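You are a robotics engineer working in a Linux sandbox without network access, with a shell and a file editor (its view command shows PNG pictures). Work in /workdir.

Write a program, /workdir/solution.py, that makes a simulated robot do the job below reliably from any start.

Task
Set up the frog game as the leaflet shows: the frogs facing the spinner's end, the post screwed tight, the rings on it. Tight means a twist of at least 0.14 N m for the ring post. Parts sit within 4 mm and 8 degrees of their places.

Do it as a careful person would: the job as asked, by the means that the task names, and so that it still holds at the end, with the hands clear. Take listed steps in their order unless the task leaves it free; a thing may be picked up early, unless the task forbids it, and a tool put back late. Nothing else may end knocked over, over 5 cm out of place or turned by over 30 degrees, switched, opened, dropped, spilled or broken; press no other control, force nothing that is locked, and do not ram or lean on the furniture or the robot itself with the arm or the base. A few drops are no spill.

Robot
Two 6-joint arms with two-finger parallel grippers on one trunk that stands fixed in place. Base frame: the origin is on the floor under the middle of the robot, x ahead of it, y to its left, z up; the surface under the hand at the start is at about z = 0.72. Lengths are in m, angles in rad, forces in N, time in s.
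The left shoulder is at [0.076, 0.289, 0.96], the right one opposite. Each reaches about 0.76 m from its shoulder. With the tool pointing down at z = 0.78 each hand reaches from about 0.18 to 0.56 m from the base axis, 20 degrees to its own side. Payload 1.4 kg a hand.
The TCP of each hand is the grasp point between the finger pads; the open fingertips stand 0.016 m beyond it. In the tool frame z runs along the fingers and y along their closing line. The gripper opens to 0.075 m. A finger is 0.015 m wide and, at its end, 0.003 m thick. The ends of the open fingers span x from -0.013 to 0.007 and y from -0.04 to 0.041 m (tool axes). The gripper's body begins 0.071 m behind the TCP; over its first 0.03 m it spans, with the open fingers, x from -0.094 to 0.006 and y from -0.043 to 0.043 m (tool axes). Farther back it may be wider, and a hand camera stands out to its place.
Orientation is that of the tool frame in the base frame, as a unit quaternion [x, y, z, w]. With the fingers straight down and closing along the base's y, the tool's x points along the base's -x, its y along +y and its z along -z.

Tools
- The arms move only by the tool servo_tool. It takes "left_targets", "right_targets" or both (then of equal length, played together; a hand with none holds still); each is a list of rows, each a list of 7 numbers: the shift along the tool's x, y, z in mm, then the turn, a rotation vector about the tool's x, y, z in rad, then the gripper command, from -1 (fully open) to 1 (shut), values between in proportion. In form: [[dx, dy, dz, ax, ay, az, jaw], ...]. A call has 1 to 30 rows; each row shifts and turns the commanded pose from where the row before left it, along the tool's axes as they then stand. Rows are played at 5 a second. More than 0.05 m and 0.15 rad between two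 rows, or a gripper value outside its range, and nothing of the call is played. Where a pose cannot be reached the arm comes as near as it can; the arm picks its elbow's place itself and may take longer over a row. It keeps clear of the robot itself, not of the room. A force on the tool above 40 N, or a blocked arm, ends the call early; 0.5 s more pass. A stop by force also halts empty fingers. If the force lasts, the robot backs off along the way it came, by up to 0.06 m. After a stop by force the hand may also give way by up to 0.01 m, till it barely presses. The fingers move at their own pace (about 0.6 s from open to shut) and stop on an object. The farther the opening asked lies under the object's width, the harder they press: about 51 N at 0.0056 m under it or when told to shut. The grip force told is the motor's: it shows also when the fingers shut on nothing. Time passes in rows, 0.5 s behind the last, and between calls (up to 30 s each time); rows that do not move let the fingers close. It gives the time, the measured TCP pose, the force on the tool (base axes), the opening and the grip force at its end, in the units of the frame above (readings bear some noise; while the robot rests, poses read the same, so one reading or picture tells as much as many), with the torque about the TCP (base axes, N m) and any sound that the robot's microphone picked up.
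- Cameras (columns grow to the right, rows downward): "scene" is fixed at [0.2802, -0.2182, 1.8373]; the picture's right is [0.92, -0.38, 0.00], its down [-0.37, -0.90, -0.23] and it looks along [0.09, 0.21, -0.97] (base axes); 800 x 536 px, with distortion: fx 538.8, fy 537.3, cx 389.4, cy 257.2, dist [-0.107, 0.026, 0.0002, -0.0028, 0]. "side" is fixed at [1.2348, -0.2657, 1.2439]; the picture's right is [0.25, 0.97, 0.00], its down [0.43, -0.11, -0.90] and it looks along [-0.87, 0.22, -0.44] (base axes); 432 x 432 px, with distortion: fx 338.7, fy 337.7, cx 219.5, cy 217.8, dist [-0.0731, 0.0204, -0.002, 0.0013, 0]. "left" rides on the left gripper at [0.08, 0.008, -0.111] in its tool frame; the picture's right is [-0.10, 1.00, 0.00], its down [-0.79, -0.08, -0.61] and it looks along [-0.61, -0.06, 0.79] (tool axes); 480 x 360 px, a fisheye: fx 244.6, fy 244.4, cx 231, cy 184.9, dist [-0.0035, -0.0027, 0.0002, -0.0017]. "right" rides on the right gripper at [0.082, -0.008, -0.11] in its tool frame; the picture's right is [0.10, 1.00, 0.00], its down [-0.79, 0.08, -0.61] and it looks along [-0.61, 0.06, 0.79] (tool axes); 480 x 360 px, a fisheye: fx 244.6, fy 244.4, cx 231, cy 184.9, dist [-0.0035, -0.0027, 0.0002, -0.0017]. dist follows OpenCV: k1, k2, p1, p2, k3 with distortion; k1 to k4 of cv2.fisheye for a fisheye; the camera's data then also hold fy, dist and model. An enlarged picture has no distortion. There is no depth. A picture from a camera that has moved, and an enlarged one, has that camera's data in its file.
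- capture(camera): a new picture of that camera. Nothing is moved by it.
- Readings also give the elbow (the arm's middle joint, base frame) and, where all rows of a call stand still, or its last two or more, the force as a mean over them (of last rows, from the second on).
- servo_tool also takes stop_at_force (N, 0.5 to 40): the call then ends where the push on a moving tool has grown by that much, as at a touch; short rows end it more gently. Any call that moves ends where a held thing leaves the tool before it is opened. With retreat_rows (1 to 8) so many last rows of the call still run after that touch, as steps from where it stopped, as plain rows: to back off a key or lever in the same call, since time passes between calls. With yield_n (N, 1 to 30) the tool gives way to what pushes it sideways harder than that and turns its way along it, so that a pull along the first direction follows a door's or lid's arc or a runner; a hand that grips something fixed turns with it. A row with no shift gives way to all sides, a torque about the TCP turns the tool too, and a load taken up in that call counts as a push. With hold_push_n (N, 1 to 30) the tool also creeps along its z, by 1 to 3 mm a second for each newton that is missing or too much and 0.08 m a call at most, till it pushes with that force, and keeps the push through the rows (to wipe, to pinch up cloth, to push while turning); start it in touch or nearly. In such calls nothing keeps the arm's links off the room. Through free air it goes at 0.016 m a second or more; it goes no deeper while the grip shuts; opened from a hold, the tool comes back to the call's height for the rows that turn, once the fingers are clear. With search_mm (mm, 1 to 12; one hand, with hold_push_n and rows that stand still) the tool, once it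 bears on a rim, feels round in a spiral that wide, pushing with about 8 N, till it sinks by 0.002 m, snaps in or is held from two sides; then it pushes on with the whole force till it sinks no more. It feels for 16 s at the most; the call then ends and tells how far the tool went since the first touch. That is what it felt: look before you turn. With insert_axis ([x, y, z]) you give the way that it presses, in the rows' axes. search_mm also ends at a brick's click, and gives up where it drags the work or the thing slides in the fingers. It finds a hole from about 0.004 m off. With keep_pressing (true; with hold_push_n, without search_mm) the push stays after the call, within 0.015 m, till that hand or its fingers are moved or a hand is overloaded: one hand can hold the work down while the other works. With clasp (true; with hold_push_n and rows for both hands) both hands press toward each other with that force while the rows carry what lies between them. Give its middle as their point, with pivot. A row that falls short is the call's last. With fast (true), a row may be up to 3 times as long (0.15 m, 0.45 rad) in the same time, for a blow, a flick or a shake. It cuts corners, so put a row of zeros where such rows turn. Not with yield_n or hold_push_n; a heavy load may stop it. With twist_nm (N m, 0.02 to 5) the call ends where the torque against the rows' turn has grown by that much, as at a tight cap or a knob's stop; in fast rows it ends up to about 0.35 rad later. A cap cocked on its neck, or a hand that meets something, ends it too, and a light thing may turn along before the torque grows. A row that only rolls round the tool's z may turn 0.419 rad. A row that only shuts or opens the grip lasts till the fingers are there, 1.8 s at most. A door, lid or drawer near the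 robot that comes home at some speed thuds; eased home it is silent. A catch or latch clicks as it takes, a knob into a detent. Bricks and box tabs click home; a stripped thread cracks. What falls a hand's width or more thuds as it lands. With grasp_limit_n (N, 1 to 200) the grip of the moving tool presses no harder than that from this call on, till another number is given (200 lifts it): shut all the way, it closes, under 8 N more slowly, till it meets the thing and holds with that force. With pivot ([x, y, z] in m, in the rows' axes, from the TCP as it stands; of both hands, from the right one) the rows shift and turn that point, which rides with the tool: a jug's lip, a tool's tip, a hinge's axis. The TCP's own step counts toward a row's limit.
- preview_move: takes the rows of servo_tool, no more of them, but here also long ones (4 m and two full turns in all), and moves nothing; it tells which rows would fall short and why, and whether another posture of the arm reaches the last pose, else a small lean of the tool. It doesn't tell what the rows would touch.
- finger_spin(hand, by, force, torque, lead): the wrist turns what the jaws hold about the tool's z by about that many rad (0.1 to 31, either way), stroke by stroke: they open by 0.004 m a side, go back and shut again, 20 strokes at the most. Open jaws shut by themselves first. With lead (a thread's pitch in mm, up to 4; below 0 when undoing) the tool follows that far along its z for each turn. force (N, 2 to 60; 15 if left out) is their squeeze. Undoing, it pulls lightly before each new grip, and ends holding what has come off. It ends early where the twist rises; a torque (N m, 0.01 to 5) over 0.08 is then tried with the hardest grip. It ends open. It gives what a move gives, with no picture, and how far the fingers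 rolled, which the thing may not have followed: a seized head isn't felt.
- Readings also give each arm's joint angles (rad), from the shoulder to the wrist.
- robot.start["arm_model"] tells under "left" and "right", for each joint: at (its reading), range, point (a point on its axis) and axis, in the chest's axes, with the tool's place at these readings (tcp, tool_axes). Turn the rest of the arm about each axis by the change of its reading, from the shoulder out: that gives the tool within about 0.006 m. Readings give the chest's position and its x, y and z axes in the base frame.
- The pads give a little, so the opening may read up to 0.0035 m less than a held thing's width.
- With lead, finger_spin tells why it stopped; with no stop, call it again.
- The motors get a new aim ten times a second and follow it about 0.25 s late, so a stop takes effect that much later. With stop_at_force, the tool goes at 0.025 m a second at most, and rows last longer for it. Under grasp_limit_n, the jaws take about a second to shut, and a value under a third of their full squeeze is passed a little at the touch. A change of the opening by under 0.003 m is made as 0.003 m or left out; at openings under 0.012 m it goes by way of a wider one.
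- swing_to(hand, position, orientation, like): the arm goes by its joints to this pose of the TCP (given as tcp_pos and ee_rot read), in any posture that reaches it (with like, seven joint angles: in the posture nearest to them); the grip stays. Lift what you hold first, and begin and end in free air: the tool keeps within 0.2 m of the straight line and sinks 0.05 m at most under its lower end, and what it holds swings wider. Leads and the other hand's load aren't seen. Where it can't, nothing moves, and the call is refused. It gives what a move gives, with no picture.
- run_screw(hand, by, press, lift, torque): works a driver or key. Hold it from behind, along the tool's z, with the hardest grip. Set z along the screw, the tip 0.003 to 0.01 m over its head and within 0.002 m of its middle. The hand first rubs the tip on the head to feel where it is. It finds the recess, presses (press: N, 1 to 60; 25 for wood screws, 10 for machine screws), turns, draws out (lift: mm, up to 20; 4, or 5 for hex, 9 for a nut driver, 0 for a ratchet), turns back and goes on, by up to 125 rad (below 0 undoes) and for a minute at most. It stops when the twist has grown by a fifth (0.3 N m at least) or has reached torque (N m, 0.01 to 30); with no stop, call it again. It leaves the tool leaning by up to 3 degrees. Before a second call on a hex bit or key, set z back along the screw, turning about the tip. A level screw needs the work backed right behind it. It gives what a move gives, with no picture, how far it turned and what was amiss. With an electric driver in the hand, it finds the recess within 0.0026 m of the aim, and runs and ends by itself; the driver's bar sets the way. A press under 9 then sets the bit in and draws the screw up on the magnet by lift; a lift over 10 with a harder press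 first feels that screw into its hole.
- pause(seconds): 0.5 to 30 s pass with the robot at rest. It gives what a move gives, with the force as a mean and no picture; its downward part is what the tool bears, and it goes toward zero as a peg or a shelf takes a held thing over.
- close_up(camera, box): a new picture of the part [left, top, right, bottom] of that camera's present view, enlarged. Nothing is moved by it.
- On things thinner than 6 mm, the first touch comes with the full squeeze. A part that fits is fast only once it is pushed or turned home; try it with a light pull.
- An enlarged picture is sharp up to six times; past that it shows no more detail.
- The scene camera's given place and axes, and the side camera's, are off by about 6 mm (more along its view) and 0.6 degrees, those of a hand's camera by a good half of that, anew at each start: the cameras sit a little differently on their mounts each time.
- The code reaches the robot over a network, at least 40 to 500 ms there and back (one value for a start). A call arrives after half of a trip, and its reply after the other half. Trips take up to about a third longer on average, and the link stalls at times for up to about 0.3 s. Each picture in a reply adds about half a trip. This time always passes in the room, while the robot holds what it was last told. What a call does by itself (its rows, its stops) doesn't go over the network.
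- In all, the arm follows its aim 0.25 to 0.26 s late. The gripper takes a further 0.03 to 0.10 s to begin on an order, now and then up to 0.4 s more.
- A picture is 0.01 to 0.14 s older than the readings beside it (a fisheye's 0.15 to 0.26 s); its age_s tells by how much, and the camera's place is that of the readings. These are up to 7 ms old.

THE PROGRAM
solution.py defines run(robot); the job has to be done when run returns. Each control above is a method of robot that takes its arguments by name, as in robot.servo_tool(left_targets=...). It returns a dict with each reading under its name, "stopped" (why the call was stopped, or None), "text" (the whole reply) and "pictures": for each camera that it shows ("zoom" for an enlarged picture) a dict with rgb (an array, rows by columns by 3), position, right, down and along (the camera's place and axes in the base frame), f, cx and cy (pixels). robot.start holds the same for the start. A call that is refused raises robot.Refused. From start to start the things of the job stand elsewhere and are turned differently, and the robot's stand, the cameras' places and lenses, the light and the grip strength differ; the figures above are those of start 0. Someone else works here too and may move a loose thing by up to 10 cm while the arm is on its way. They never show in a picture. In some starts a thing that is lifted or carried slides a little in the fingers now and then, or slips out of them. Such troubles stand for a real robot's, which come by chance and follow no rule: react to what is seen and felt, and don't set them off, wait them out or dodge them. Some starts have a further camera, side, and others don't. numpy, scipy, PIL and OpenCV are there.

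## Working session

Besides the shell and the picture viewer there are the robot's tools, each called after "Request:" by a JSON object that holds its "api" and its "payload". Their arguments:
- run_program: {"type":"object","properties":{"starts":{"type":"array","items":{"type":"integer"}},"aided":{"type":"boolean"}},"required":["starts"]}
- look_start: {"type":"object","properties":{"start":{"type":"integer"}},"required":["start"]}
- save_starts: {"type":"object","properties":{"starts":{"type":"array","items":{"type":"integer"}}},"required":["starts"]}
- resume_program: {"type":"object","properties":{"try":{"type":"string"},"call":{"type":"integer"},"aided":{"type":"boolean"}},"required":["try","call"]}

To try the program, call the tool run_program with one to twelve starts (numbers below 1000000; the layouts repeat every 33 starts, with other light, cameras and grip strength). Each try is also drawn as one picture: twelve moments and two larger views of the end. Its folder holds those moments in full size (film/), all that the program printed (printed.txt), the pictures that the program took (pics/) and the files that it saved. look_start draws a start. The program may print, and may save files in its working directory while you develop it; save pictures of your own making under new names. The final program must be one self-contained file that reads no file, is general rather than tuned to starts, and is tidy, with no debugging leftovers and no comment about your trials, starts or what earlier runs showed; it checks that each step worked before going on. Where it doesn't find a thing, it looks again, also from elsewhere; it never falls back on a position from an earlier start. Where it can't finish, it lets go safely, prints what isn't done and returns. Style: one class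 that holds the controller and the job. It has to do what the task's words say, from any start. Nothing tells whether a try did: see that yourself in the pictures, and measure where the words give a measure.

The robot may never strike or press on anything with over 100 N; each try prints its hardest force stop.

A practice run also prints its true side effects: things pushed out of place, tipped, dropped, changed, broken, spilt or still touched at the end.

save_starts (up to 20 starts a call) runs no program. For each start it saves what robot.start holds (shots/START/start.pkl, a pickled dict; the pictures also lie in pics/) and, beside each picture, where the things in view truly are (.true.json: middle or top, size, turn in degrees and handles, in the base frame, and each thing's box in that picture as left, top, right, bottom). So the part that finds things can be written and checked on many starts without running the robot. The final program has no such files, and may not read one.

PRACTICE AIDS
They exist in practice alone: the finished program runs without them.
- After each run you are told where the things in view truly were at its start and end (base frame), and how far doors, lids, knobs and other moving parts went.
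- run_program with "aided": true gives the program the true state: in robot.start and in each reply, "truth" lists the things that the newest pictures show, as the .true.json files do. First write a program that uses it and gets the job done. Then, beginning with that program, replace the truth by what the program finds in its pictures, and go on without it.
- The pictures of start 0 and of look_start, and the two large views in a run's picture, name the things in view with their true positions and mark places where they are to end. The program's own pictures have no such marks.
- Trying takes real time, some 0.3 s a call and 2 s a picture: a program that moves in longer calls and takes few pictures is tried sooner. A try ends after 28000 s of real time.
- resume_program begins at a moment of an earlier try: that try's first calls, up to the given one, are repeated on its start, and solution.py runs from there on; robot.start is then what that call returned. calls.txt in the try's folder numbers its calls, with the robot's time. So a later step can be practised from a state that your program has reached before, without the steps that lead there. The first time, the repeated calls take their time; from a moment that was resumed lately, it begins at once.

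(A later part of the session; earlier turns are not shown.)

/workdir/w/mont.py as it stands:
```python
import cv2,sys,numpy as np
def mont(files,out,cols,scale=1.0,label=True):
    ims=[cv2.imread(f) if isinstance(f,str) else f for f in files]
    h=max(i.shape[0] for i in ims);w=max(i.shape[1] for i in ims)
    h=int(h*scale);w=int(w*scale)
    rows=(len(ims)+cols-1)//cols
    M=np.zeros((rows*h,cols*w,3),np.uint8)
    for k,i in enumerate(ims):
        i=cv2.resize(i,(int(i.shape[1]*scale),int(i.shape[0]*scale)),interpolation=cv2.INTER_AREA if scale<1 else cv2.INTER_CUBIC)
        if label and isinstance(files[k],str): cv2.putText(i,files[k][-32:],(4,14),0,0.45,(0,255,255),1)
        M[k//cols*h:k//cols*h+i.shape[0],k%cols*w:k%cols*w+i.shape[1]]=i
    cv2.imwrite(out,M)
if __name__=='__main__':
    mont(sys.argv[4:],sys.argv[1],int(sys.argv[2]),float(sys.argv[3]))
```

```bash
cd /workdir && cat src/a_geom.py src/d_arm.py; cat w/tr.sh w/ck.py dev/fit.py w/plan.py
```

```text
"""Sets up the frog game with two soft arms, guided by edge models of the parts fitted to camera pictures."""
import functools
import itertools
from types import SimpleNamespace as Record

import cv2
import numpy as np
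from scipy.spatial import ConvexHull
from scipy.spatial.transform import Rotation

MM = 0.001
DEG = np.pi / 180
X, Y, Z = np.eye(3)
TABLE = 0.72


# ---------------------------------------------------------------- poses

def turn(vector):
    """Rotation matrix of a rotation vector."""
    return cv2.Rodrigues(np.asarray(vector, float))[0]


def turn_of(matrix):
    return Rotation.from_matrix(matrix[:3, :3]).as_rotvec()


def pose(place=(0, 0, 0), axes=None):
    T = np.eye(4)
    T[:3, 3] = place
    if axes is not None:
        T[:3, :3] = axes
    return T


def shift(x=0.0, y=0.0, z=0.0):
    return pose((x, y, z))


def spin(vector):
    return pose(axes=turn(vector))


def inverse(T):
    return pose(-T[:3, :3].T @ T[:3, 3], T[:3, :3].T)


def apply(T, points):
    return np.asarray(points) @ T[:3, :3].T + T[:3, 3]


def nudge(T, step):
    """T shifted by step[:3] and turned by step[3:], both along its own axes."""
    return T @ pose(step[:3], turn(step[3:]))


def gap(A, B):
    """The step that nudges A into B."""
    D = inverse(A) @ B
    return np.r_[D[:3, 3], turn_of(D)]


def blend(A, B, share):
    return nudge(A, gap(A, B) * share)


def unit(v):
    return v / np.sqrt(np.einsum('...i,...i', v, v) + 1e-24)[..., None]


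def cross(a, b):
    return a[..., [1, 2, 0]] * b[..., [2, 0, 1]] - a[..., [2, 0, 1]] * b[..., [1, 2, 0]]


def wrap(angle, period=2 * np.pi):
    return (angle + period / 2) % period - period / 2


def heading(T):
    return np.arctan2(T[1, 0], T[0, 0])


def upright(T):
    return pose(T[:3, 3], turn(Z * heading(T)))


def wrench(force, point=(0, 0, 0)):
    return np.r_[force, np.cross(point, force)]


def around(points, margin):
    """The points, and more at a margin round each."""
    return (np.reshape(points, (-1, 1, 3)) + margin * np.r_[np.eye(3), -np.eye(3)]).reshape(-1, 3)


# ---------------------------------------------------------------- shapes (built in mm, kept in m)

def edge_rows(points, along, side_a, side_b, radius, stuff):
    """Edge samples: place, tangent, the normals of the two faces that meet there, rounding and material."""
    rows = np.zeros((len(points), 14))
    rows[:, 0:3], rows[:, 3:6], rows[:, 6:9], rows[:, 9:12] = points, along, side_a, side_b
    rows[:, 12], rows[:, 13] = radius, STUFFS.index(stuff)
    return rows


def spaced(a, b, pitch):
    length = np.linalg.norm(b - a)
    count = max(1, int(round((length - 1.0) / pitch)))
    end = min(0.8 / length, 0.3)
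    return a + (end + (1 - 2 * end) * (np.arange(count) + 0.5) / count)[:, None] * (b - a)


def block(corners, stuff, bevel=0.6, pitch=2.0, edges=True):
    """A convex solid with its sharp edges."""
    corners = np.asarray(corners, float)
    hull = ConvexHull(corners)
    planes = hull.equations[np.unique(hull.equations.round(4), axis=0, return_index=True)[1]]
    rows = []
    on = np.abs(corners @ planes[:, :3].T + planes[:, 3]) < 1e-3
    for i, j in itertools.combinations(range(len(planes)) if edges else (), 2):
        ends = corners[on[:, i] & on[:, j]]
        a, b = planes[i, :3], planes[j, :3]
        if len(ends) < 2 or a @ b > 0.9:
            continue
        along = unit(np.cross(a, b))
        ends = ends[np.argsort(ends @ along)]
        rows.append(edge_rows(spaced(ends[0], ends[-1], pitch) - bevel * (a + b) / (1 + a @ b),
                              along, a, b, bevel, stuff))
    return Record(planes=planes, corners=corners[hull.vertices], rows=rows, stuff=stuff)


def box(x, y, z, stuff, **how):
    return block(list(itertools.product(x, y, z)), stuff, **how)


def circle(middle, radius, count, axis=Z, phase=0.0):
    a = phase + np.arange(count) * 2 * np.pi / count
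    first = X if abs(axis[0]) < 0.5 else Y
    out = np.outer(np.cos(a), first) + np.outer(np.sin(a), np.cross(axis, first))
    return np.asarray(middle, float) + radius * out, out


def rim(middle, radius, stuff, axis=Z, slope=0.0, bevel=0.0, pitch=2.0):
    """A round edge between a flat face with normal axis and a wall; a negative radius makes it a hole's."""
    points, out = circle(middle, abs(radius) - np.sign(radius) * bevel,
                         max(10, int(2 * np.pi * abs(radius) / pitch)), axis)
    wall = unit(np.sign(radius) * out + slope * axis)
    rows = [edge_rows(points - bevel * axis, np.cross(axis, out), axis, wall, bevel, stuff)]
    return Record(planes=None, corners=None, rows=rows, stuff=stuff)


def rod(a, b, radius, stuff, pitch=1.5):
    """A cylinder, of which the two flanks are seen."""
    a, b = np.asarray(a, float), np.asarray(b, float)
    axis = unit(b - a)
    solid = block(np.r_[circle(a, radius, 12, axis)[0], circle(b, radius, 12, axis)[0]], stuff, edges=False)
    solid.rows = [edge_rows(spaced(a, b, pitch), side * axis, 0, 0, radius, stuff) for side in (1, -1)]
    return solid


def shape(pieces, eggs=()):
    """Joins pieces to one model and drops the edges that lie buried or between level faces."""
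    solids = [p for p in pieces if p.planes is not None]
    kept = []
    for piece in pieces:
        if not piece.rows:
            continue
        rows = np.concatenate(piece.rows)
        a, b, radius = rows[:, 6:9], rows[:, 9:12], rows[:, 12:13]
        sharp = rows[:, 0:3] + radius * (a + b) / (1 + np.sum(a * b, 1, keepdims=True))
        probes = [sharp + 0.2 * d for d in (a + b, a - b, b - a)]
        keep = np.ones(len(rows), bool)
        for other in solids:
            if other is piece or piece.planes is None:
                continue
            out, on_a, on_b = [(p @ other.planes[:, :3].T + other.planes[:, 3]).max(1) < 0 for p in probes]
            foot = out & (on_a != on_b) & (other.stuff != piece.stuff)
            keep &= foot | ~(out | on_a | on_b)
            wall = np.where(on_a[:, None], b, a)
            rows[foot, 0:3], rows[foot, 12] = sharp[foot], 0
            rows[foot, 6:9], rows[foot, 9:12] = wall[foot], 0
        kept.append(rows[keep])
    rows = np.concatenate(kept) if kept else np.zeros((0, 14))
    rows[:, [0, 1, 2, 12]] *= MM
    planes = np.concatenate([s.planes for s in solids]) * [1, 1, 1, MM]
    eggs = [(np.asarray(middle) * MM, turn(X * lean * DEG) * np.asarray(radii) * MM, STUFFS.index(stuff))
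            for middle, radii, lean, stuff in eggs]
    hulls = [s.corners * MM for s in solids] + [m + np.r_[A.T, -A.T] for m, A, _ in eggs]
    corners = np.concatenate(hulls)
    return Record(rows=rows, planes=planes, eggs=eggs, hulls=hulls, corners=corners, creases=True,
                  starts=np.cumsum([0] + [len(s.planes) for s in solids[:-1]]),
                  low=corners.min(0), high=corners.max(0))


def passes(model, points, eye, margin):
    """Which lines of sight from the eye to the points pass within margin of the model's bounds."""
    rays = eye - points + 1e-9
    a, b = (model.low - margin - points) / rays, (model.high + margin - points) / rays
    return np.maximum(np.minimum(a, b).max(-1), 0) < np.minimum(np.maximum(a, b).min(-1), 1)


def hidden(model, points, eye, margin):
    """Which points the model, grown by margin, hides from the eye (all in the model's frame)."""
    result = passes(model, points, eye, 3 * MM)
    if not result.any():
        return result
    points = points[result]
    rays = eye - points
    height = points @ model.planes[:, :3].T + (model.planes[:, 3] - margin)
    rate = rays @ model.planes[:, :3].T + 1e-12
    cut = -height / rate
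    enter = np.maximum.reduceat(np.where(rate < 0, cut, 0), model.starts, axis=1)
    leave = np.minimum.reduceat(np.where(rate > 0, cut, 1), model.starts, axis=1)
    hit = (np.maximum(enter, 0) < np.minimum(leave, 1)).any(1)
    if model.eggs:
        squash = np.linalg.inv([axes.T for _, axes, _ in model.eggs])
        p, d = (points - np.array([middle for middle, _, _ in model.eggs])[:, None]) @ squash, rays @ squash
        pp, pd, dd = [np.einsum('ijk,ijk->ij', *pair) for pair in ((p, p), (p, d), (d, d))]
        t = np.clip(-pd / dd, 0, 1)
        hit |= (pp + t * (2 * pd + t * dd) < 0.94).any(0)
    result[result] = hit
    return result


def outline(model, eye):
    """The edges of a model that the eye sees: points, tangents, the way out of the solid, kind and material.

    Kind 0 is a crease between two faces in view, kind 1 an edge with something else behind or under it.
    """
    rows = model.rows
    middle, along, a, b, radius = rows[:, 0:3], rows[:, 3:6], rows[:, 6:9], rows[:, 9:12], rows[:, 12:13]
    view = unit(eye - middle)
    see_a, see_b = np.sum(view * a, 1), np.sum(view * b, 1)
    flank, foot = ~a.any(1), a.any(1) & ~b.any(1)
    out = unit(cross(along, view))
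    crease = (see_a > 0.04) & (see_b > 0.04)
    lead = np.where(crease[:, None], (b - a) * np.where(a[:, 2:] >= b[:, 2:], 1, -1), a + b)
    lead[foot] = a[foot]
    out *= np.where(np.sum(out * lead, 1) < 0, -1, 1)[:, None]
    shade = unit(a * (1 - a[:, 2:]) + b * (1 - b[:, 2:]))
    points = middle + radius * np.where(crease[:, None], shade, out)
    keep = (flank | (see_a > 0.04) | (see_b > 0.04)) & (np.abs(np.sum(view * along, 1)) < 0.97)
    keep &= ~crease | model.creases
    parts = [(points[keep], along[keep], out[keep], ~crease[keep], rows[keep, 13].astype(int))]
    for centre, axes, stuff in model.eggs:
        e = np.linalg.solve(axes, eye - centre)
        far = np.linalg.norm(e)
        first = unit(cross(e, X + 0.3 * Y))
        t = np.linspace(0, 2 * np.pi, int(np.linalg.norm(axes) / MM * 2.2), endpoint=False)[:, None]
        ring = np.cos(t) * first + np.sin(t) * cross(e / far, first)
        ball = e / far ** 2 + ring * np.sqrt(1 - 1 / far ** 2)
        parts.append((centre + ball @ axes.T, unit(cross(e, ring) @ axes.T), unit(ball @ np.linalg.inv(axes)),
                      np.ones(len(t), bool), np.full(len(t), stuff)))
    points, along, out, kind, stuff = [np.concatenate(column) for column in zip(*parts)]
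    keep = ~hidden(model, points + unit(eye - points) * 0.5 * MM, eye, -0.3 * MM)
    return Record(points=points[keep], along=along[keep], out=out[keep], kind=kind[keep], stuff=stuff[keep])


STUFFS = ['wood', 'pale', 'green', 'blue', 'red', 'yellow', 'brass', 'mouth', 'steel', 'black', 'paper']

# ---------------------------------------------------------------- arms

HANDS = ('left', 'right')
SIDE = {'left': 1.0, 'right': -1.0}
DOWN = np.diag([-1.0, 1.0, -1.0])
SHOULDER_OUT, UPPER_ARM, FOREARM, WRIST_DROP = 0.02, 0.264, np.array([0.245, 0.06]), 0.074
WRIST_TO_TCP = np.array([0.044, 0.0, 0.1663])
JOINT_LOW = np.array([-2.58, -1.535, 0.035, -1.535, -1.535, -2.059])
JOINT_HIGH = np.array([2.58, 2.059, 3.054, 1.535, 1.535, 2.059])
PLAY = np.array([4.8, 7.0, 4.5, 3.2, 3.5, 3.0]) * 1e-3     # how far a joint trails its command
BACKLASH = np.array([1.8, 0, 0, 0, 0, 0]) * 1e-3           # the part of that which its reading does not show
STIFFNESS = np.array([80.0, 80.0, 80.0, 10.0, 10.0, 10.0])  # N m per rad
SIGHTING = np.repeat((1.0 * MM, 0.25 * DEG), 3)             # how well a look at the tray tells the tool's pose
OPEN = 75 * MM


def arm_base(hand):
    return np.array([0.06, 0.3 * SIDE[hand], 0.96])


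def trunk_shape():
    """The room round the robot's trunk and shoulders that a hand has to keep out of."""
    return shape([box((0, 170), (-460, 460), (0, 868), 'black', edges=False)]
                 + [rod((60, y, 0), (60, y, 1020), 68, 'black') for y in (-300, 300)])


def joints_read(reply, hand):
    """The six joint angles of a reply, counted the same way round for both arms."""
    q, s = reply[hand + '_joint angles'], SIDE[hand]
    return np.array([-s * q[0], q[1], q[3], q[4], s * (q[5] - np.pi / 2), s * q[6]])


def arm_chain(hand, q):
    """The tool's pose for joint angles q, and a point on each joint's axis with that axis."""
    R = turn(Z * q[0])
    across = R[:, 1]
    shoulder = arm_base(hand) + SHOULDER_OUT * R[:, 0]
    elbow = shoulder + R @ turn(Y * q[1]) @ (Z * UPPER_ARM)
    bend = elbow + R @ turn(Y * (q[1] + q[2] - np.pi / 2)) @ [FOREARM[0], 0, FOREARM[1]]
    R = R @ turn(Y * (q[1] + q[2] + q[3] - np.pi))
    wrist = bend - WRIST_DROP * R[:, 2]
    rolled = R @ turn(X * q[4]) @ turn(Z * q[5])
    axes = rolled @ DOWN
    return (pose(wrist + axes @ WRIST_TO_TCP, axes), np.array([arm_base(hand), shoulder, elbow, bend, wrist, wrist]),
            np.array([Z, across, across, across, R[:, 0], rolled[:, 2]]))


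def arm_joints(hand, T, offsets=np.zeros(6)):
    """Joint readings for tool poses (one or a stack), and the room left before a limit: about rad, below 0 if none."""
    wrist = T[..., :3, 3] - T[..., :3, :3] @ WRIST_TO_TCP - arm_base(hand)
    swing = np.arctan2(wrist[..., 1], wrist[..., 0])
    c, s = np.cos(swing)[..., None], np.sin(swing)[..., None]
    R = T[..., :3, :3] @ DOWN
    row0, row1, row2 = c * R[..., 0, :] + s * R[..., 1, :], c * R[..., 1, :] - s * R[..., 0, :], R[..., 2, :]
    pitch = np.arctan2(row0[..., 2], row2[..., 2])
    lean, roll = -np.arcsin(np.clip(row1[..., 2], -1, 1)), np.arctan2(row1[..., 0], row1[..., 1])
    out = np.hypot(wrist[..., 0], wrist[..., 1]) - SHOULDER_OUT + WRIST_DROP * np.sin(pitch)
    up = wrist[..., 2] + WRIST_DROP * np.cos(pitch)
    span, fore = np.hypot(out, up), np.linalg.norm(FOREARM)
    fold = np.arccos(np.clip((span ** 2 - UPPER_ARM ** 2 - fore ** 2) / (2 * UPPER_ARM * fore), -1, 1))
    lift = np.arctan2(out, up) - np.arctan2(fore * np.sin(fold), UPPER_ARM + fore * np.cos(fold))
    elbow = fold + np.arctan2(FOREARM[1], FOREARM[0])
    q = np.stack([swing, lift, elbow, pitch + np.pi - lift - elbow, lean, roll], -1)
    room = np.minimum(np.minimum(q - JOINT_LOW, JOINT_HIGH - q) - np.abs(offsets), 2).min(-1)
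    bent = np.minimum((UPPER_ARM + fore - span) * 12, (fold - offsets[2] - 0.2) * 0.4)
    return q - offsets, np.minimum(room, bent)


def arm_slopes(hand, q, point):
    """How a point that rides on the tool shifts, and how the tool turns, with each joint (base axes)."""
    _, places, axes = arm_chain(hand, q)
    return np.r_[np.cross(axes, point - places).T, axes.T]


def error_slopes(hand, q):
    """How the tool's pose changes, in units of SIGHTING, with the joints' offsets and the base's shift and tilt."""
    point = arm_chain(hand, q)[0][:3, 3]
    tilts = np.r_[np.cross([X, Y], point - arm_base(hand)).T, np.eye(3, 2)]
    return np.c_[arm_slopes(hand, q, point), np.eye(6, 3), tilts] / SIGHTING[:, None]


def pose_read(reply, hand):
    return pose(reply[hand + '_tcp_pos'], Rotation.from_quat(reply[hand + '_ee_rot']).as_matrix())


def row_length(A, B):
    """The way from A to B in longest rows."""
    step = gap(A, B)
    return max(np.linalg.norm(step[:3]) / 0.044, np.linalg.norm(step[3:]) / 0.135)


def paced(total):
    """Where rows end along a way of total length: a soft start, at most 1 a row and a very soft end."""
    for count in itertools.count(2):
        k = np.arange(count)
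        steps = np.minimum(np.minimum(1, 0.6 * (k + 1)), 0.06 * 3.0 ** k[::-1])
        if steps.sum() >= total:
            return np.cumsum(steps) * total / steps.sum()


#!/bin/bash
# short trace
grep -v -E "\] (over|landed|corner|level|edge|at grip|cal |mount|search|stroke)" runs/$1*/trace.txt | cut -c1-${2:-150}
"""load a checkpoint offline"""
import sys,os,pickle,glob
import numpy as np
def load(f,mod='solution'):
    sys.path.insert(0,'/workdir')
    cwd=os.getcwd();os.makedirs('/tmp/ck',exist_ok=True);os.chdir('/tmp/ck')
    S=__import__(mod);os.chdir(cwd)
    g=S.FrogGame.__new__(S.FrogGame);g.kinds=S.make_kinds()
    u=S._U(open(f,'rb'));u.kinds=g.kinds;n,tag,st=u.load();vars(g).update(st);g.plate=S.relief(S.trunk_shape(),np.eye(4))
    for t in g.things:t.relief=None
    if abs(g.tray.T[2,3]-S.TABLE)<0.001:
        for t in g.things:
            if t.placed:t.T=S.shift(z=0.002)@t.T
        for a in g.arms:a.base=S.shift(z=0.002)@a.base
    g.note=lambda *a,**k:None
    return S,g
import sys;sys.path.insert(0,'/workdir/dev');sys.path.insert(0,'/workdir/w')
from core import *
from scipy.spatial import cKDTree
from mont import mont
import pickle
def draw(view,model,T,screens=(),s=2,img=None,col=None,gamma=1):
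    im=cv2.resize(view.rgb[...,::-1],None,fx=s,fy=s,interpolation=cv2.INTER_CUBIC) if img is None else img
    if gamma!=1: im=(255*(im/255.)**gamma).astype(np.uint8)
    e=seen_edges(view,model,T,screens)
    for uv,n,k in zip(e.uv,e.normal,e.kind):
        q=(uv+0.5)*s-0.5;t=n[::-1]*[1,-1]*1.2
        cv2.line(im,tuple(np.round((q-t)*16).astype(int)),tuple(np.round((q+t)*16).astype(int)),col or ((255,0,255) if k else (255,255,0)),1,cv2.LINE_AA,4)
    return im
def bundle(fn,p,free,groups,blurs=(6,4,3,2,1.5,1,1),sig=3.0,kinds=(0,1)):
    """groups: Record(T,prior,trust,pics=[Record(view,arg,pre(optional 4x4),screens)]); model=fn(p,arg); pose in camera = pre@T"""
    p=dict(p);p0=dict(p);n=len(free)
    for blur in blurs:
        cache={}
        def M(k,arg):
            if (k,arg) not in cache: cache[k,arg]=fn(p if k is None else {**p,k:p[k]+0.02},arg)
            return cache[k,arg]
        data=[]
        for gi,g in enumerate(groups):
            for c in g.pics:
                T=getattr(c,'pre',np.eye(4))@g.T
                e=seen_edges(c.view,M(None,c.arg),T,getattr(c,'screens',()))
                if len(e.uv)<5:continue
                off,worth=edge_candidates(c.view,e,int(2.5*blur+2));worth=worth*np.isin(e.kind,kinds)[:,None];D=[]
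                for k in free:
                    e2=seen_edges(c.view,M(k,c.arg),T,());d,i=cKDTree(np.c_[e2.uv,e2.normal*10]).query(np.c_[e.uv,e.normal*10])
                    D.append(np.where(d<0.8,np.sum((e2.uv[i]-e.uv)*e.normal,1),0)/0.02)
                J=np.zeros((len(off),n+6*len(groups)));J[:,:n]=np.array(D).T if n else 0;J[:,n+6*gi:n+6*gi+6]=edge_slopes(c.view,T,e.points,e.normal)
                data.append((J,off,worth,gi))
        J=np.concatenate([d[0] for d in data]);off=np.concatenate([d[1] for d in data]);worth=np.concatenate([d[2] for d in data])
        A0=np.zeros((J.shape[1],)*2);b0=np.zeros(J.shape[1]);A0[:n,:n]=np.eye(n)/sig**2;b0[:n]=[(p0[k]-p[k])/sig**2 for k in free]
        for gi,g in enumerate(groups):
            s=slice(n+6*gi,n+6*gi+6);A0[s,s]=g.trust;b0[s]=g.trust@gap(g.T,g.prior)
        x=np.zeros(J.shape[1])
        for _ in range(6):
            miss=off-(J@x)[:,None];pull=worth*np.exp(-0.5*(miss/blur)**2);w=pull.sum(1)/(pull.sum(1)+0.15)/(1.0*max(1,blur))**2
            m=np.sum(pull*off,1)/(pull.sum(1)+1e-9);A=A0+(J.T*w)@J;x=np.linalg.solve(A,b0+J.T@(w*m))
        for k,v in zip(free,x):p[k]+=float(v)
        for gi,g in enumerate(groups):g.T=nudge(g.T,x[n+6*gi:n+6*gi+6])
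    sd=np.sqrt(np.diag(np.linalg.inv(A)))
    sup=np.minimum(pull.max(1)/0.45,1);i=0;o=[]
    for d in data:o.append(round(float(sup[i:i+len(d[1])].mean()),2));i+=len(d[1])
    print(o);print(', '.join(f'{k}={p[k]:.2f}({s:.2f})' for k,s in zip(free,sd)))
    return p
def locate(view,m,T,reach=70,yaws=(-8,-4,0,4,8),scale=3,screens=(),trust=None):
    best=sorted([slide(view,m,nudge(T,np.array([0,0,0,0,0,y*DEG])),reach,scale,screens) for y in yaws],key=lambda b:-b[0])
    return max([refine(view,m,U,U,spread(20,4) if trust is None else trust,screens,(8,5,3,2,1,0.8)) for sc,U in best[:3]],key=lambda r:r.support)
import json,glob
def load_pic(png):
    p=json.load(open(png[:-4]+'.json'));p['rgb']=cv2.imread(png)[...,::-1].copy();return p
def load_view(f):
    d=pickle.load(open(f,'rb')) if isinstance(f,str) else f
    v=make_view(dict(rgb=d['rgb'],f=d['f'],cx=d['centre'][0],cy=d['centre'][1]),d['camera']);v.d=d;return v
import sys,time;sys.path[:0]=['dev','w']
from fit import *
class R:pass
r=R();r.start=pickle.load(open('shots/0/start.pkl','rb'));g=FrogGame(r)
g.note=lambda *a,**k:None
W=pickle.load(open('w/worlds.pkl','rb'))
def world(s):
    g.things=[];[g.add(n,T) for n,T in W[s]]
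    g.tray=g.things[0];g.deck=g.things[1];g.tray.T=shift(z=0.722-g.tray.T[2,3])@g.tray.T
    g.mark_mat()
def job(s,only=None,first=0):
    out=[];t0=time.time()
    for i,row in enumerate(STEPS):
        step=g.make_step(*row);txt=''
        loose=[t for t in g.things if t.kind is step.kind and not t.placed]
        if not loose:continue
        plan=Record(thing=loose[0])
        if only is None or i in only:
          for k in range(4):
            plan=min((g.plan(t,step) for t in loose),key=lambda p:p.cost)
            if not np.isfinite(plan.cost):
                maps=g.maps([plan.thing])
                txt+='['+''.join(a.hand[0] for a in g.arms if np.isfinite(g.rate_places(a,step.kind,[plan.thing.T],HOVER,maps)).any())+''.join(a.hand[0].upper() for a,p in zip(g.arms,g.rate_step(step,maps)) if np.isfinite(p).any())+']';break
            txt+=f"{plan.arm.hand[0]}{plan.cost:.0f}/{np.degrees(np.arccos(-(plan.thing.T@step.kind.grips[plan.grip])[2,2])):.0f}"
            if plan.rest is None:break
            plan.thing.T=plan.rest;txt+='>'
          out.append(row[0][:2]+':'+txt)
        plan.thing.T=step.base.T@step.place;plan.thing.placed=True
    print(s,f'{time.time()-t0:.0f}s',' '.join(out),flush=True)
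if __name__=='__main__':
    only=eval(sys.argv[1]) if len(sys.argv)>1 else None
    for s in (eval(sys.argv[2]) if len(sys.argv)>2 else range(12)):world(s);job(s,only)
```

```bash
cd /workdir && awk '/checkpoint 12 /,0' runs/038_start1/trace.txt | cut -c1-170 | head -150
```

```text
== checkpoint 12 call 410 cpu 68
[410 835s] plan back board hand=right cost=3.62 rest=False tilt=66.0
[412 840s] locate back board sup=0.77 n=286 sh=0.94 off=[-0.26 -6.71  0.77 -0.56  0.44 -0.59]
[414 844s] locate back board sup=0.92 n=56 sh=0.53 off=[ 0.24  0.54 -0.27 -0.5   0.08  0.91]
[417 850s] at grip miss=[-0.24  0.63  0.33 -0.28 -0.09 -0.08]
[418 851s] shut width=5.2 force=59.7 miss=[-0.92 -0.37 -0.1   0.14 -0.24  0.16]
[421 858s] held back board sup=0.83 n=58 sh=0.63 off=[ 3.39  0.4  -2.4   0.37 -4.49 -0.5 ] slid=True
[421 858s] locate deck sup=0.82 n=193 sh=0.14 off=[-3.85  1.05  1.1   0.3   0.12  0.12]
[423 863s] over     low=[-3.86 -3.28 22.02] high=[-3.77 -4.66 27.47] rot=[20.08  1.74 -0.78] sides=[ 1 -1]
[424 865s] landed   low=[-4.64 -5.43 20.83] high=[-4.46 -7.53 28.31] rot=[20.87  2.37 -1.16] sides=[ 1 -1]
[425 867s] corner   low=[ 3.29 -6.03 19.38] high=[  3.46 -10.03  25.68] rot=[21.27  1.85 -1.73] sides=[ 1 -1]
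[426 869s] level    low=[ 4.62 -6.91 19.99] high=[  4.71 -12.39  19.1 ] rot=[21.75 -0.64 -1.77] sides=[ 1 -1]
[427 871s] edge     low=[ 2.83 -4.35 19.1 ] high=[ 2.84 -6.56 18.05] rot=[20.84 -0.49 -0.67] sides=[ 1 -1]
[428 873s] upright  low=[ 1.36 -4.52 20.7 ] high=[ 1.36 -5.23 20.65] rot=[ 1.19 -0.02 -0.24] sides=[ 1 -1]
[432 879s] held back board sup=0.80 n=59 sh=0.66 off=[-0.5  -0.08 -0.49  0.06  0.02  0.21] slid=False
[432 879s] locate deck sup=0.78 n=224 sh=0.16 off=[-1.01 -1.1   0.87  0.35  0.28  0.  ]
[435 885s] over     low=[-3.56 -3.05 24.09] high=[-3.46 -5.   29.54] rot=[20.02 -1.7   0.97] sides=[-1 -1]
[436 886s] landed   low=[-4.52 -2.45 17.21] high=[-4.41 -4.77 22.87] rot=[19.83 -1.76  1.1 ] sides=[-1 -1]
[437 889s] corner   low=[ 6.12  3.37 12.63] high=[ 6.25 -0.16 18.42] rot=[20.26 -1.72  1.52] sides=[-1 -1]
[438 891s] level    low=[ 6.56  3.44 17.85] high=[ 6.62 -1.06 17.17] rot=[20.16  0.49  1.46] sides=[-1 -1]
[439 893s] edge     low=[ 2.97  1.25 17.62] high=[ 2.98 -0.45 16.6 ] rot=[20.29  0.44  0.51] sides=[-1 -1]
[440 895s] upright  low=[-1.63  1.23  7.71] high=[-1.61  1.17 10.24] rot=[-0.18 -0.85  0.02] sides=[-1 -1]
[441 896s] home     low=[1.52 0.93 6.99] high=[ 1.55 -0.71  4.74] rot=[0.19 0.76 0.55] sides=[-1 -1]
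[445 905s] locate deck sup=0.74 n=321 sh=0.23 off=[2.32 1.14 1.92 0.47 0.02 0.23]
[445 905s] inspect sup=0.36 n=169 sh=0.62 off=[-1.67 -0.26  2.5  -2.35  0.64  0.17]
[445 905s]   other sup=0.96 n=175 sh=0.65 off=[-5.63 -0.95 11.13 -0.15  6.98 -0.03] z=18.12 astray=True
[447 909s] locate deck sup=0.79 n=300 sh=0.22 off=[ 2.04  0.88  0.86  0.27 -0.05  0.12]
[447 909s] inspect sup=0.31 n=186 sh=0.69 off=[-1.93  0.96  3.12 -1.83  1.47  0.94]
[447 909s]   other sup=0.86 n=197 sh=0.73 off=[-5.46 -1.54 10.78 -0.43  6.92 -0.27] z=15.75 astray=True
[447 909s] plan back board hand=right cost=4.31 rest=False tilt=72.87
[449 914s] locate back board sup=0.88 n=204 sh=0.73 off=[ 0.96  1.71 -1.36 -0.11 -0.03  0.23]
[451 919s] locate back board sup=0.48 n=78 sh=0.41 off=[-0.42 -0.84 -0.9   1.05 -0.31 -0.16]
[451 919s] TROUBLE the back board is not seen where it was 
[453 924s] locate back board sup=0.96 n=208 sh=0.74 off=[ 0.42  1.43 -2.76 -0.04 -0.3  -0.42]
[453 924s] plan back board hand=right cost=4.33 rest=False tilt=72.87
[455 926s] locate back board sup=0.90 n=204 sh=0.73 off=[ 0.4  -1.53 -1.38 -0.06 -0.04  0.23]
[457 932s] locate back board sup=0.66 n=62 sh=0.42 off=[-0.33 -0.68 -2.17  1.37  0.05  0.41]
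[462 939s] at grip miss=[ 0.52  0.66 -0.08  0.09 -0.14  0.51]
[463 940s] shut width=5.0 force=60.0 miss=[-2.71 -0.17 -0.57 -0.07 -0.16  0.17]
[466 945s] held back board sup=0.83 n=58 sh=0.64 off=[ 3.73  0.5  -1.91  0.4  -4.92 -0.46] slid=True
[466 945s] locate deck sup=0.88 n=190 sh=0.13 off=[0.41 0.53 0.77 0.36 0.15 0.1 ]
[468 948s] held back board sup=0.85 n=62 sh=0.65 off=[ 2.83  0.41 -1.17  0.15 -3.92 -0.25] slid=True
[468 948s] locate deck sup=0.78 n=203 sh=0.14 off=[-0.1  -0.04  1.3   0.25  0.13  0.04]
[473 957s] over     low=[-4.64 -4.42 25.25] high=[-4.52 -6.49 31.38] rot=[20.56  1.92 -1.06] sides=[ 1 -1]
[474 958s] landed   low=[-5.69 -6.39 24.97] high=[-5.54 -6.8  32.08] rot=[21.35  2.34 -0.58] sides=[ 1 -1]
[475 961s] corner   low=[ 0.24 -6.14 23.05] high=[ 0.42 -7.72 30.68] rot=[21.58  2.44 -1.01] sides=[ 1 -1]
[476 963s] level    low=[ 17.01 -10.     7.97] high=[ 17.61 -22.49   1.  ] rot=[21.2  -3.11 -3.73] sides=[ 1 -1]
[477 965s] edge     low=[16.89 -8.86  6.12] high=[ 17.34 -18.86  -1.04] rot=[20.42 -2.99 -2.91] sides=[ 1 -1]
[478 967s] upright  low=[12.14 -4.15  5.97] high=[ 12.33 -10.14   0.5 ] rot=[-0.22 -1.84 -2.02] sides=[ 1 -1]
[479 969s] home     low=[ 9.94 -7.98  4.67] high=[ 10.05 -13.16   1.46] rot=[ 0.73 -1.09 -1.74] sides=[ 1 -1]
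[483 977s] locate deck sup=0.76 n=318 sh=0.23 off=[ 2.93  0.97 -0.01  0.15  0.01  0.03]
[483 977s] inspect sup=0.23 n=156 sh=0.58 off=[ 3.17  3.85  1.04 -0.45  0.49  2.17]
[483 977s]   other sup=0.97 n=156 sh=0.58 off=[ 9.9  11.68  0.15 -0.19  0.12 -1.22] z=1.44 astray=False
[485 982s] locate deck sup=0.80 n=359 sh=0.26 off=[ 2.44  1.24 -0.96 -0.08 -0.18 -0.07]
[485 982s] inspect sup=0.19 n=185 sh=0.61 off=[-1.25  3.26  0.51 -0.92 -0.37  3.43]
[485 982s]   other sup=0.87 n=211 sh=0.69 off=[10.78 10.6   0.14 -0.7  -0.44 -1.56] z=0.53 astray=False
[487 989s] locate deck sup=0.81 n=352 sh=0.26 off=[ 3.92 -0.74 -0.14 -0.34 -0.15 -0.04]
[487 989s] inspect sup=0.65 n=168 sh=0.55 off=[ 6.59  5.57  2.46 -1.59  1.07  0.47]
[487 989s]   other sup=0.84 n=146 sh=0.54 off=[ 9.76  7.54 -0.73 -3.43 -0.14 -0.98] z=5.15 astray=False
== checkpoint 13 call 487 cpu 88
[487 989s] plan side board hand=right cost=2.9 rest=False tilt=50.0
[489 994s] locate side board sup=0.87 n=185 sh=0.83 off=[-0.36 -8.08 -0.57 -0.23  0.42 -0.39]
[491 999s] locate side board sup=0.75 n=126 sh=0.97 off=[ 0.88  0.9   0.84 -0.99  0.48 -0.23]
[493 1003s] at grip miss=[ 0.28  0.22  0.   -0.02  0.18 -0.07]
[494 1004s] shut width=5.0 force=60.2 miss=[ 0.19 -0.01  0.03  0.08  0.17 -0.04]
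[497 1011s] held side board sup=0.60 n=66 sh=0.55 off=[ 0.09  0.05  0.25 -0.22 -0.01 -0.02] slid=False
[497 1011s] locate deck sup=0.78 n=379 sh=0.29 off=[ 3.92  1.47  1.27 -0.1  -0.09 -0.54]
[502 1020s] over     low=[-3.03 -2.48 14.33] high=[-2.92 -4.58 19.32] rot=[19.95 -2.02  1.3 ] sides=[-1 -1]
[503 1021s] landed   low=[-3.32 -2.12  7.39] high=[-3.21 -4.29 12.1 ] rot=[19.9  -1.89  1.31] sides=[-1 -1]
[504 1024s] corner   low=[ 4.75 -2.6   6.53] high=[ 4.86 -5.92 10.85] rot=[20.46 -1.62  1.79] sides=[-1 -1]
[505 1026s] level    low=[ 5.14 -1.39  5.76] high=[ 5.2  -5.02  4.21] rot=[20.64  0.96  1.46] sides=[-1 -1]
[506 1027s] edge     low=[ 2.79 -0.23  5.78] high=[ 2.81 -2.12  4.11] rot=[19.71  0.87  0.7 ] sides=[-1 -1]
[507 1029s] upright  low=[4.16 2.31 0.73] high=[ 4.19  1.08 -2.06] rot=[-0.61  1.23  0.55] sides=[-1 -1]
[508 1031s] home     low=[2.75 1.74 0.44] high=[ 2.76  0.89 -1.22] rot=[-0.24  0.73  0.38] sides=[-1 -1]
[512 1041s] locate deck sup=0.85 n=173 sh=0.12 off=[-3.26 -1.62  0.39  0.01  0.14  0.84]
[512 1041s] inspect sup=0.96 n=133 sh=0.64 off=[-0.25 -0.55  0.04 -0.13  0.11 -0.13]
[512 1041s]   other sup=0.97 n=134 sh=0.64 off=[-0.35 -0.77 -0.03 -0.43  0.3  -0.06] z=0.3 astray=False
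== checkpoint 14 call 512 cpu 93
[512 1041s] plan side board hand=right cost=1.55 rest=False tilt=26.0
[514 1046s] locate side board sup=1.00 n=196 sh=0.94 off=[ 1.39 -3.89 -0.18 -0.56 -0.22 -0.27]
[516 1051s] locate side board sup=1.00 n=142 sh=1.00 off=[ 0.5  -2.96  0.45 -0.46  0.45  0.08]
[518 1055s] at grip miss=[-0.84 -0.22 -0.19  0.17 -0.11 -0.11]
[519 1056s] shut width=5.0 force=60.2 miss=[-1.07 -0.06 -0.18  0.04 -0.34 -0.1 ]
[522 1061s] held side board sup=0.79 n=70 sh=0.57 off=[-0.27 -0.01 -0.43 -0.43 -0.31 -0.09] slid=False
[522 1061s] locate deck sup=0.75 n=739 sh=0.51 off=[-0.79 -1.84 -1.41 -0.17 -0.4   0.61]
[524 1066s] over     low=[-3.33 -2.22 14.  ] high=[-3.22 -4.23 18.88] rot=[19.87 -1.97  1.25] sides=[-1 -1]
[525 1068s] landed   low=[-4.4  -2.04 10.73] high=[-4.29 -4.07 15.74] rot=[19.93 -2.03  1.27] sides=[-1 -1]
[526 1070s] corner   low=[ 3.74 -1.11  7.17] high=[ 3.82 -3.49 11.05] rot=[20.36 -1.5   1.34] sides=[-1 -1]
[527 1072s] level    low=[ 3.96 -0.68  7.31] high=[ 3.97 -2.18  6.18] rot=[20.69  0.61  0.56] sides=[-1 -1]
[528 1074s] edge     low=[0.88 1.07 7.04] high=[0.88 0.48 5.91] rot=[19.73  0.54  0.17] sides=[-1 -1]
[529 1076s] upright  low=[2.38 2.17 3.27] high=[2.39 2.04 1.54] rot=[-0.34  0.76  0.06] sides=[-1 -1]
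[530 1077s] home     low=[2.49 0.87 0.53] high=[ 2.49  1.01 -1.01] rot=[-0.1   0.68 -0.06] sides=[-1 -1]
[534 1084s] locate deck sup=0.79 n=490 sh=0.36 off=[-0.67 -2.23 -0.78 -0.06 -0.3   0.05]
[534 1084s] inspect sup=1.00 n=129 sh=0.62 off=[-0.35 -0.07  0.07 -0.05 -0.11 -0.34]
[534 1084s]   other sup=1.00 n=128 sh=0.62 off=[-0.36 -0.09  0.02 -0.1  -0.13 -0.39] z=0.08 astray=False
== checkpoint 15 call 534 cpu 98
[534 1084s] plan ring hand=right cost=1.46 rest=False tilt=8.0
[536 1092s] locate ring sup=0.95 n=147 sh=1.00 off=[-4.36 -4.16 -0.33 -0.24  0.4  10.95]
[536 1092s] plan ring hand=right cost=1.45 rest=False tilt=8.0
[538 1100s] locate ring sup=0.92 n=147 sh=1.00 off=[ 0.48 -1.08 -0.38 -0.18  0.04  3.43]
[544 1110s] at grip miss=[ 0.74 -0.49 -1.23  0.14 -0.04  0.18]
[545 1111s] shut width=27.6 force=60.0 miss=[ 0.91  1.85 -0.86 -0.29 -0.01 -0.02]
[548 1116s] held ring sup=0.83 n=132 sh=0.89 off=[-0.2  -0.34 -0.64  0.31 -0.06  0.  ] slid=False
[548 1116s] locate tray sup=0.94 n=26 sh=0.03 off=[ 0.41 -0.75 -0.04  0.    0.02 -0.2 ]
[550 1120s] over     off=[ 1.06  0.79 20.02  0.17 -0.09 -0.02]
[551 1122s] landed   off=[-0.15 -1.46  2.9  -0.5  -0.23  0.01]
[552 1124s] home     off=[ 0.33 -0.85 -2.38 -0.44 -0.11 -0.08]
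[552 1124s] ring down=-16.0 left=16.0
[556 1129s] locate tray sup=1.00 n=24 sh=0.03 off=[-1.82 -1.53 -0.11  0.04  0.04  0.38]
[556 1129s] inspect sup=0.83 n=74 sh=0.50 off=[-0.79 -0.49 -0.18  0.05 -0.06  0.  ]
[556 1129s]   other sup=0.91 n=52 sh=0.35 off=[-1.49 -1.54 -2.99 -0.17  1.24  0.02] z=3.13 astray=False
== checkpoint 16 call 556 cpu 102
[556 1129s] plan ring hand=right cost=1.53 rest=False tilt=8.0
[558 1136s] locate ring sup=0.89 n=146 sh=1.00 off=[-2.43 -3.79 -0.59 -0.07 -0.11  4.66]
[564 1145s] at grip miss=[ 0.43  1.02 -0.55 -0.38 -0.07  0.1 ]
[565 1147s] shut width=27.7 force=60.2 miss=[ 0.55 -6.26 -1.18  1.11  0.09  0.09]
[568 1152s] held ring sup=0.87 n=132 sh=0.90 off=[ 0.08  0.07 -0.44  0.31 -0.11  0.  ] slid=False
[568 1152s] locate tray sup=0.91 n=27 sh=0.03 off=[-0.55  0.02 -0.03 -0.    0.03  0.1 ]
[570 1156s] over     off=[ 0.02  0.3  20.31 -0.1   0.25 -0.12]
[571 1158s] landed   off=[ 0.7  -1.21  4.01 -0.07  0.12 -0.03]
[572 1160s] home     off=[ 0.36 -2.22 -1.54 -0.26  0.36  0.04]
[572 1160s] ring down=-24.0 left=0.0
[576 1165s] locate tray sup=1.00 n=27 sh=0.03 off=[-1.67 -1.24 -0.08  0.03  0.05  0.22]
[576 1165s] inspect sup=0.80 n=63 sh=0.43 off=[-0.57  0.53  0.13 -0.1  -0.    0.  ]
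[576 1165s]   other sup=0.86 n=53 sh=0.36 off=[-1.28 -0.09 -2.29  1.21  2.14  0.02] z=3.06 astray=False
== checkpoint 17 call 576 cpu 107
[576 1165s] plan ring hand=right cost=1.66 rest=False tilt=8.0
[579 1178s] locate ring sup=0.96 n=148 sh=1.00 off=[ -2.09  -7.74  -0.21  -0.36   0.13 -19.72]
[579 1178s] plan ring hand=right cost=1.65 rest=False tilt=8.0
[581 1181s] locate ring sup=0.96 n=147 sh=1.00 off=[-0.2  -0.36 -0.11 -0.41  0.12  0.02]
[587 1190s] at grip miss=[ 0.06  0.95 -1.54 -0.24  0.13  0.09]
[588 1191s] shut width=27.2 force=59.6 miss=[-0.26  1.03 -1.83 -0.22  0.3   0.08]
[592 1203s] held ring sup=0.88 n=130 sh=0.88 off=[ 0.12  0.09 -0.23  0.19 -0.01 -0.  ] slid=False
[592 1203s] locate tray sup=0.98 n=25 sh=0.03 off=[-1.23 -1.2   0.02  0.03 -0.01  0.43]
[592 1203s] TROUBLE the tray is not seen where it was 
[596 1217s] locate tray sup=0.82 n=466 sh=0.47 off=[0.39 3.68 0.17 0.17 0.03 0.49]
[599 1227s] held ring sup=0.86 n=130 sh=0.88 off=[ 0.28  0.32 -0.2  -0.09  0.22 -0.  ] slid=False
[599 1227s] locate tray sup=0.79 n=24 sh=0.03 off=[-0.35 -4.13 -0.01  0.01 -0.01 -0.65]
[599 1227s] TROUBLE the tray is not seen where it was 
[603 1240s] locate tray sup=0.72 n=419 sh=0.43 off=[-0.08 -1.26  0.03  0.09 -0.01 -0.23]
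[606 1250s] held ring sup=0.90 n=131 sh=0.89 off=[ 0.33  0.54  0.27 -0.02  0.21 -0.  ] slid=False
[606 1250s] locate tray sup=0.87 n=27 sh=0.03 off=[-1.53 -2.96  0.03 -0.02  0.02 -0.03]
[608 1253s] held ring sup=0.86 n=130 sh=0.88 off=[ 0.31  0.37 -0.14 -0.11  0.21 -0.  ] slid=False
[608 1253s] locate tray sup=0.93 n=24 sh=0.03 off=[-0.14 -1.08 -0.07  0.01  0.03  0.06]
[608 1253s] TROUBLE the tray is not seen where it was 
[612 1266s] locate tray sup=0.72 n=285 sh=0.29 off=[-1.26  1.98  0.24  0.01 -0.44  0.08]
[615 1276s] held ring sup=0.88 n=130 sh=0.88 off=[ 0.34  0.36 -0.02 -0.11  0.25 -0.  ] slid=False
[615 1276s] locate tray sup=0.90 n=25 sh=0.03 off=[ 1.41 -2.61 -0.02  0.    0.01  0.04]
[615 1276s] TROUBLE the tray is not seen where it was 
Traceback (most recent call last):
```

```bash
cd /workdir && ls runs/038_start1 | grep -E "v04|v05" | tr '\n' ' '; python3 w/mont.py /tmp/a.png 3 0.75 runs/038_start1/v0412.jpg runs/038_start1/v0414.jpg runs/038_start1/v0421.jpg runs/038_start1/v0445.jpg runs/038_start1/v0451.jpg runs/038_start1/v0466.jpg
```

```text
v0401.jpg v0401.pkl v0410.jpg v0410.pkl v0412.jpg v0412.pkl v0414.jpg v0414.pkl v0421.jpg v0421.pkl v0432.jpg v0432.pkl v0445.jpg v0445.pkl v0447.jpg v0447.pkl v0449.jpg v0449.pkl v0451.jpg v0451.pkl v0453.jpg v0453.pkl v0455.jpg v0455.pkl v0457.jpg v0457.pkl v0466.jpg v0466.pkl v0468.jpg v0468.pkl v0483.jpg v0483.pkl v0485.jpg v0485.pkl v0487.jpg v0487.pkl v0489.jpg v0489.pkl v0491.jpg v0491.pkl v0497.jpg v0497.pkl v0512.jpg v0512.pkl v0514.jpg v0514.pkl v0516.jpg v0516.pkl v0522.jpg v0522.pkl v0534.jpg v0534.pkl v0536.jpg v0536.pkl v0538.jpg v0538.pkl v0548.jpg v0548.pkl v0556.jpg v0556.pkl v0558.jpg v0558.pkl v0568.jpg v0568.pkl v0576.jpg v0576.pkl v0579.jpg v0579.pkl v0581.jpg v0581.pkl v0592.jpg v0592.pkl v0596.jpg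 v0596.pkl v0599.jpg v0599.pkl 
```

View /tmp/a.png

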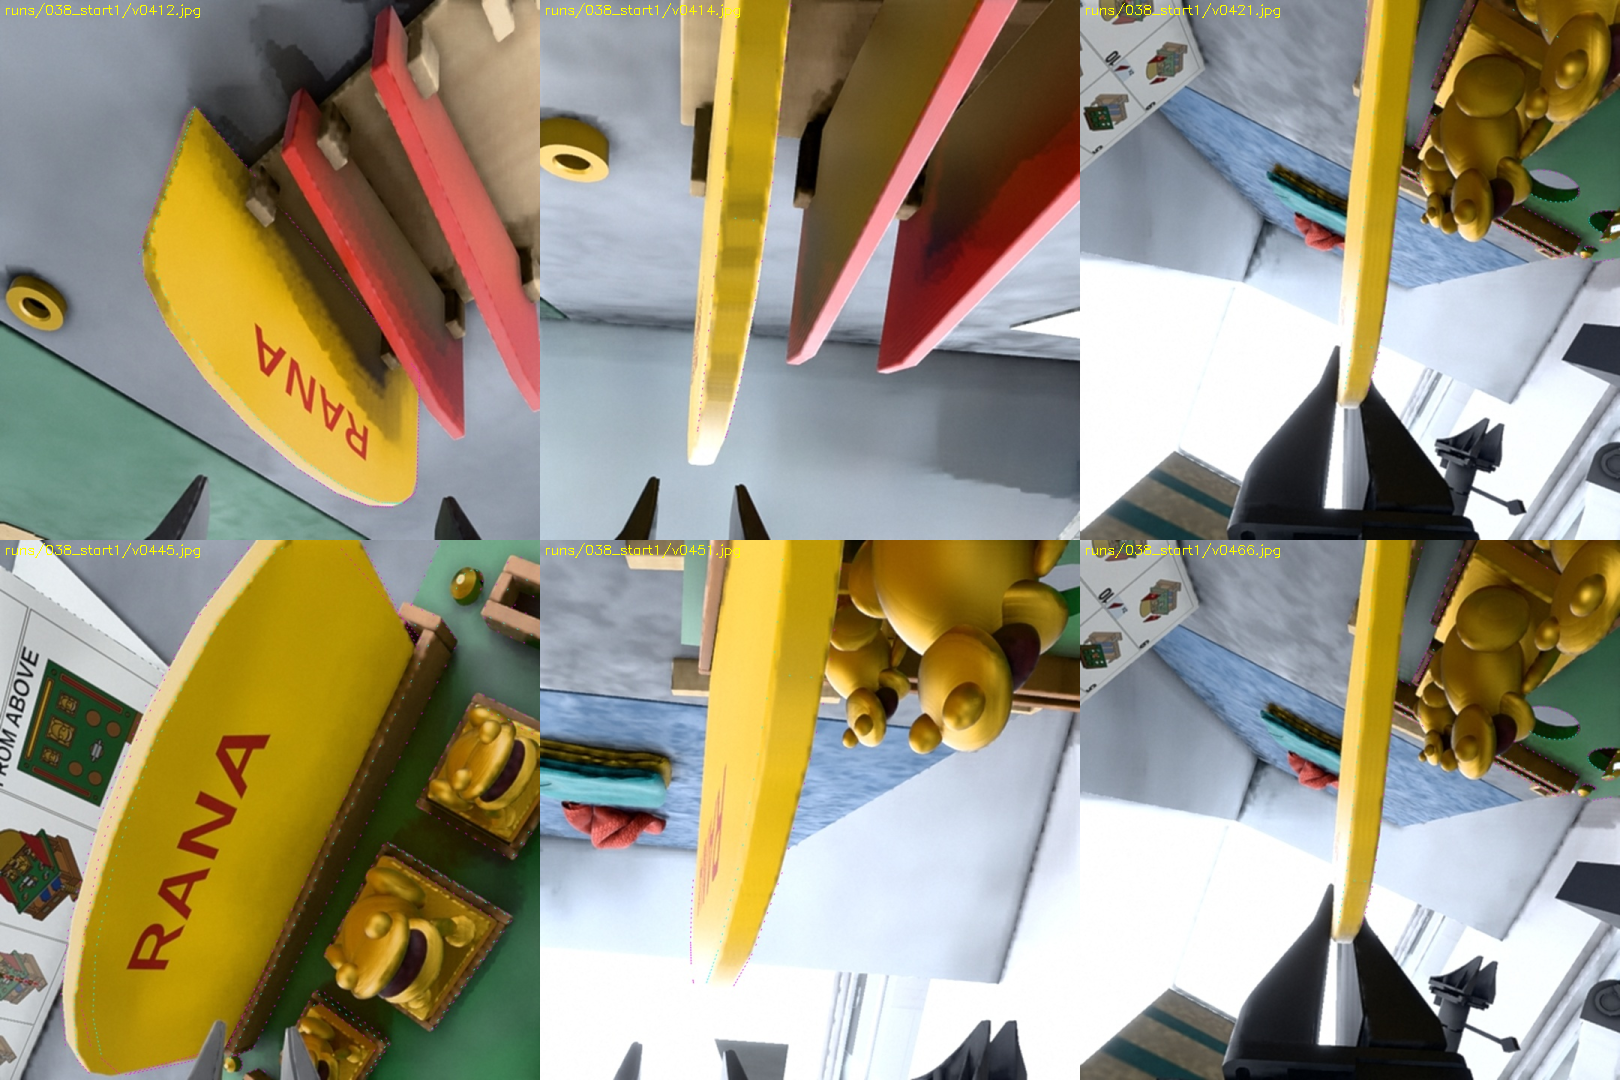

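```bash
cd /workdir && python3 w/mont.py /tmp/a.png 3 0.75 runs/038_start1/v0548.jpg runs/038_start1/v0556.jpg runs/038_start1/v0576.jpg runs/038_start1/v0592.jpg runs/038_start1/v0596.jpg runs/038_start1/v0487.jpg
```

```text
(no output)
```

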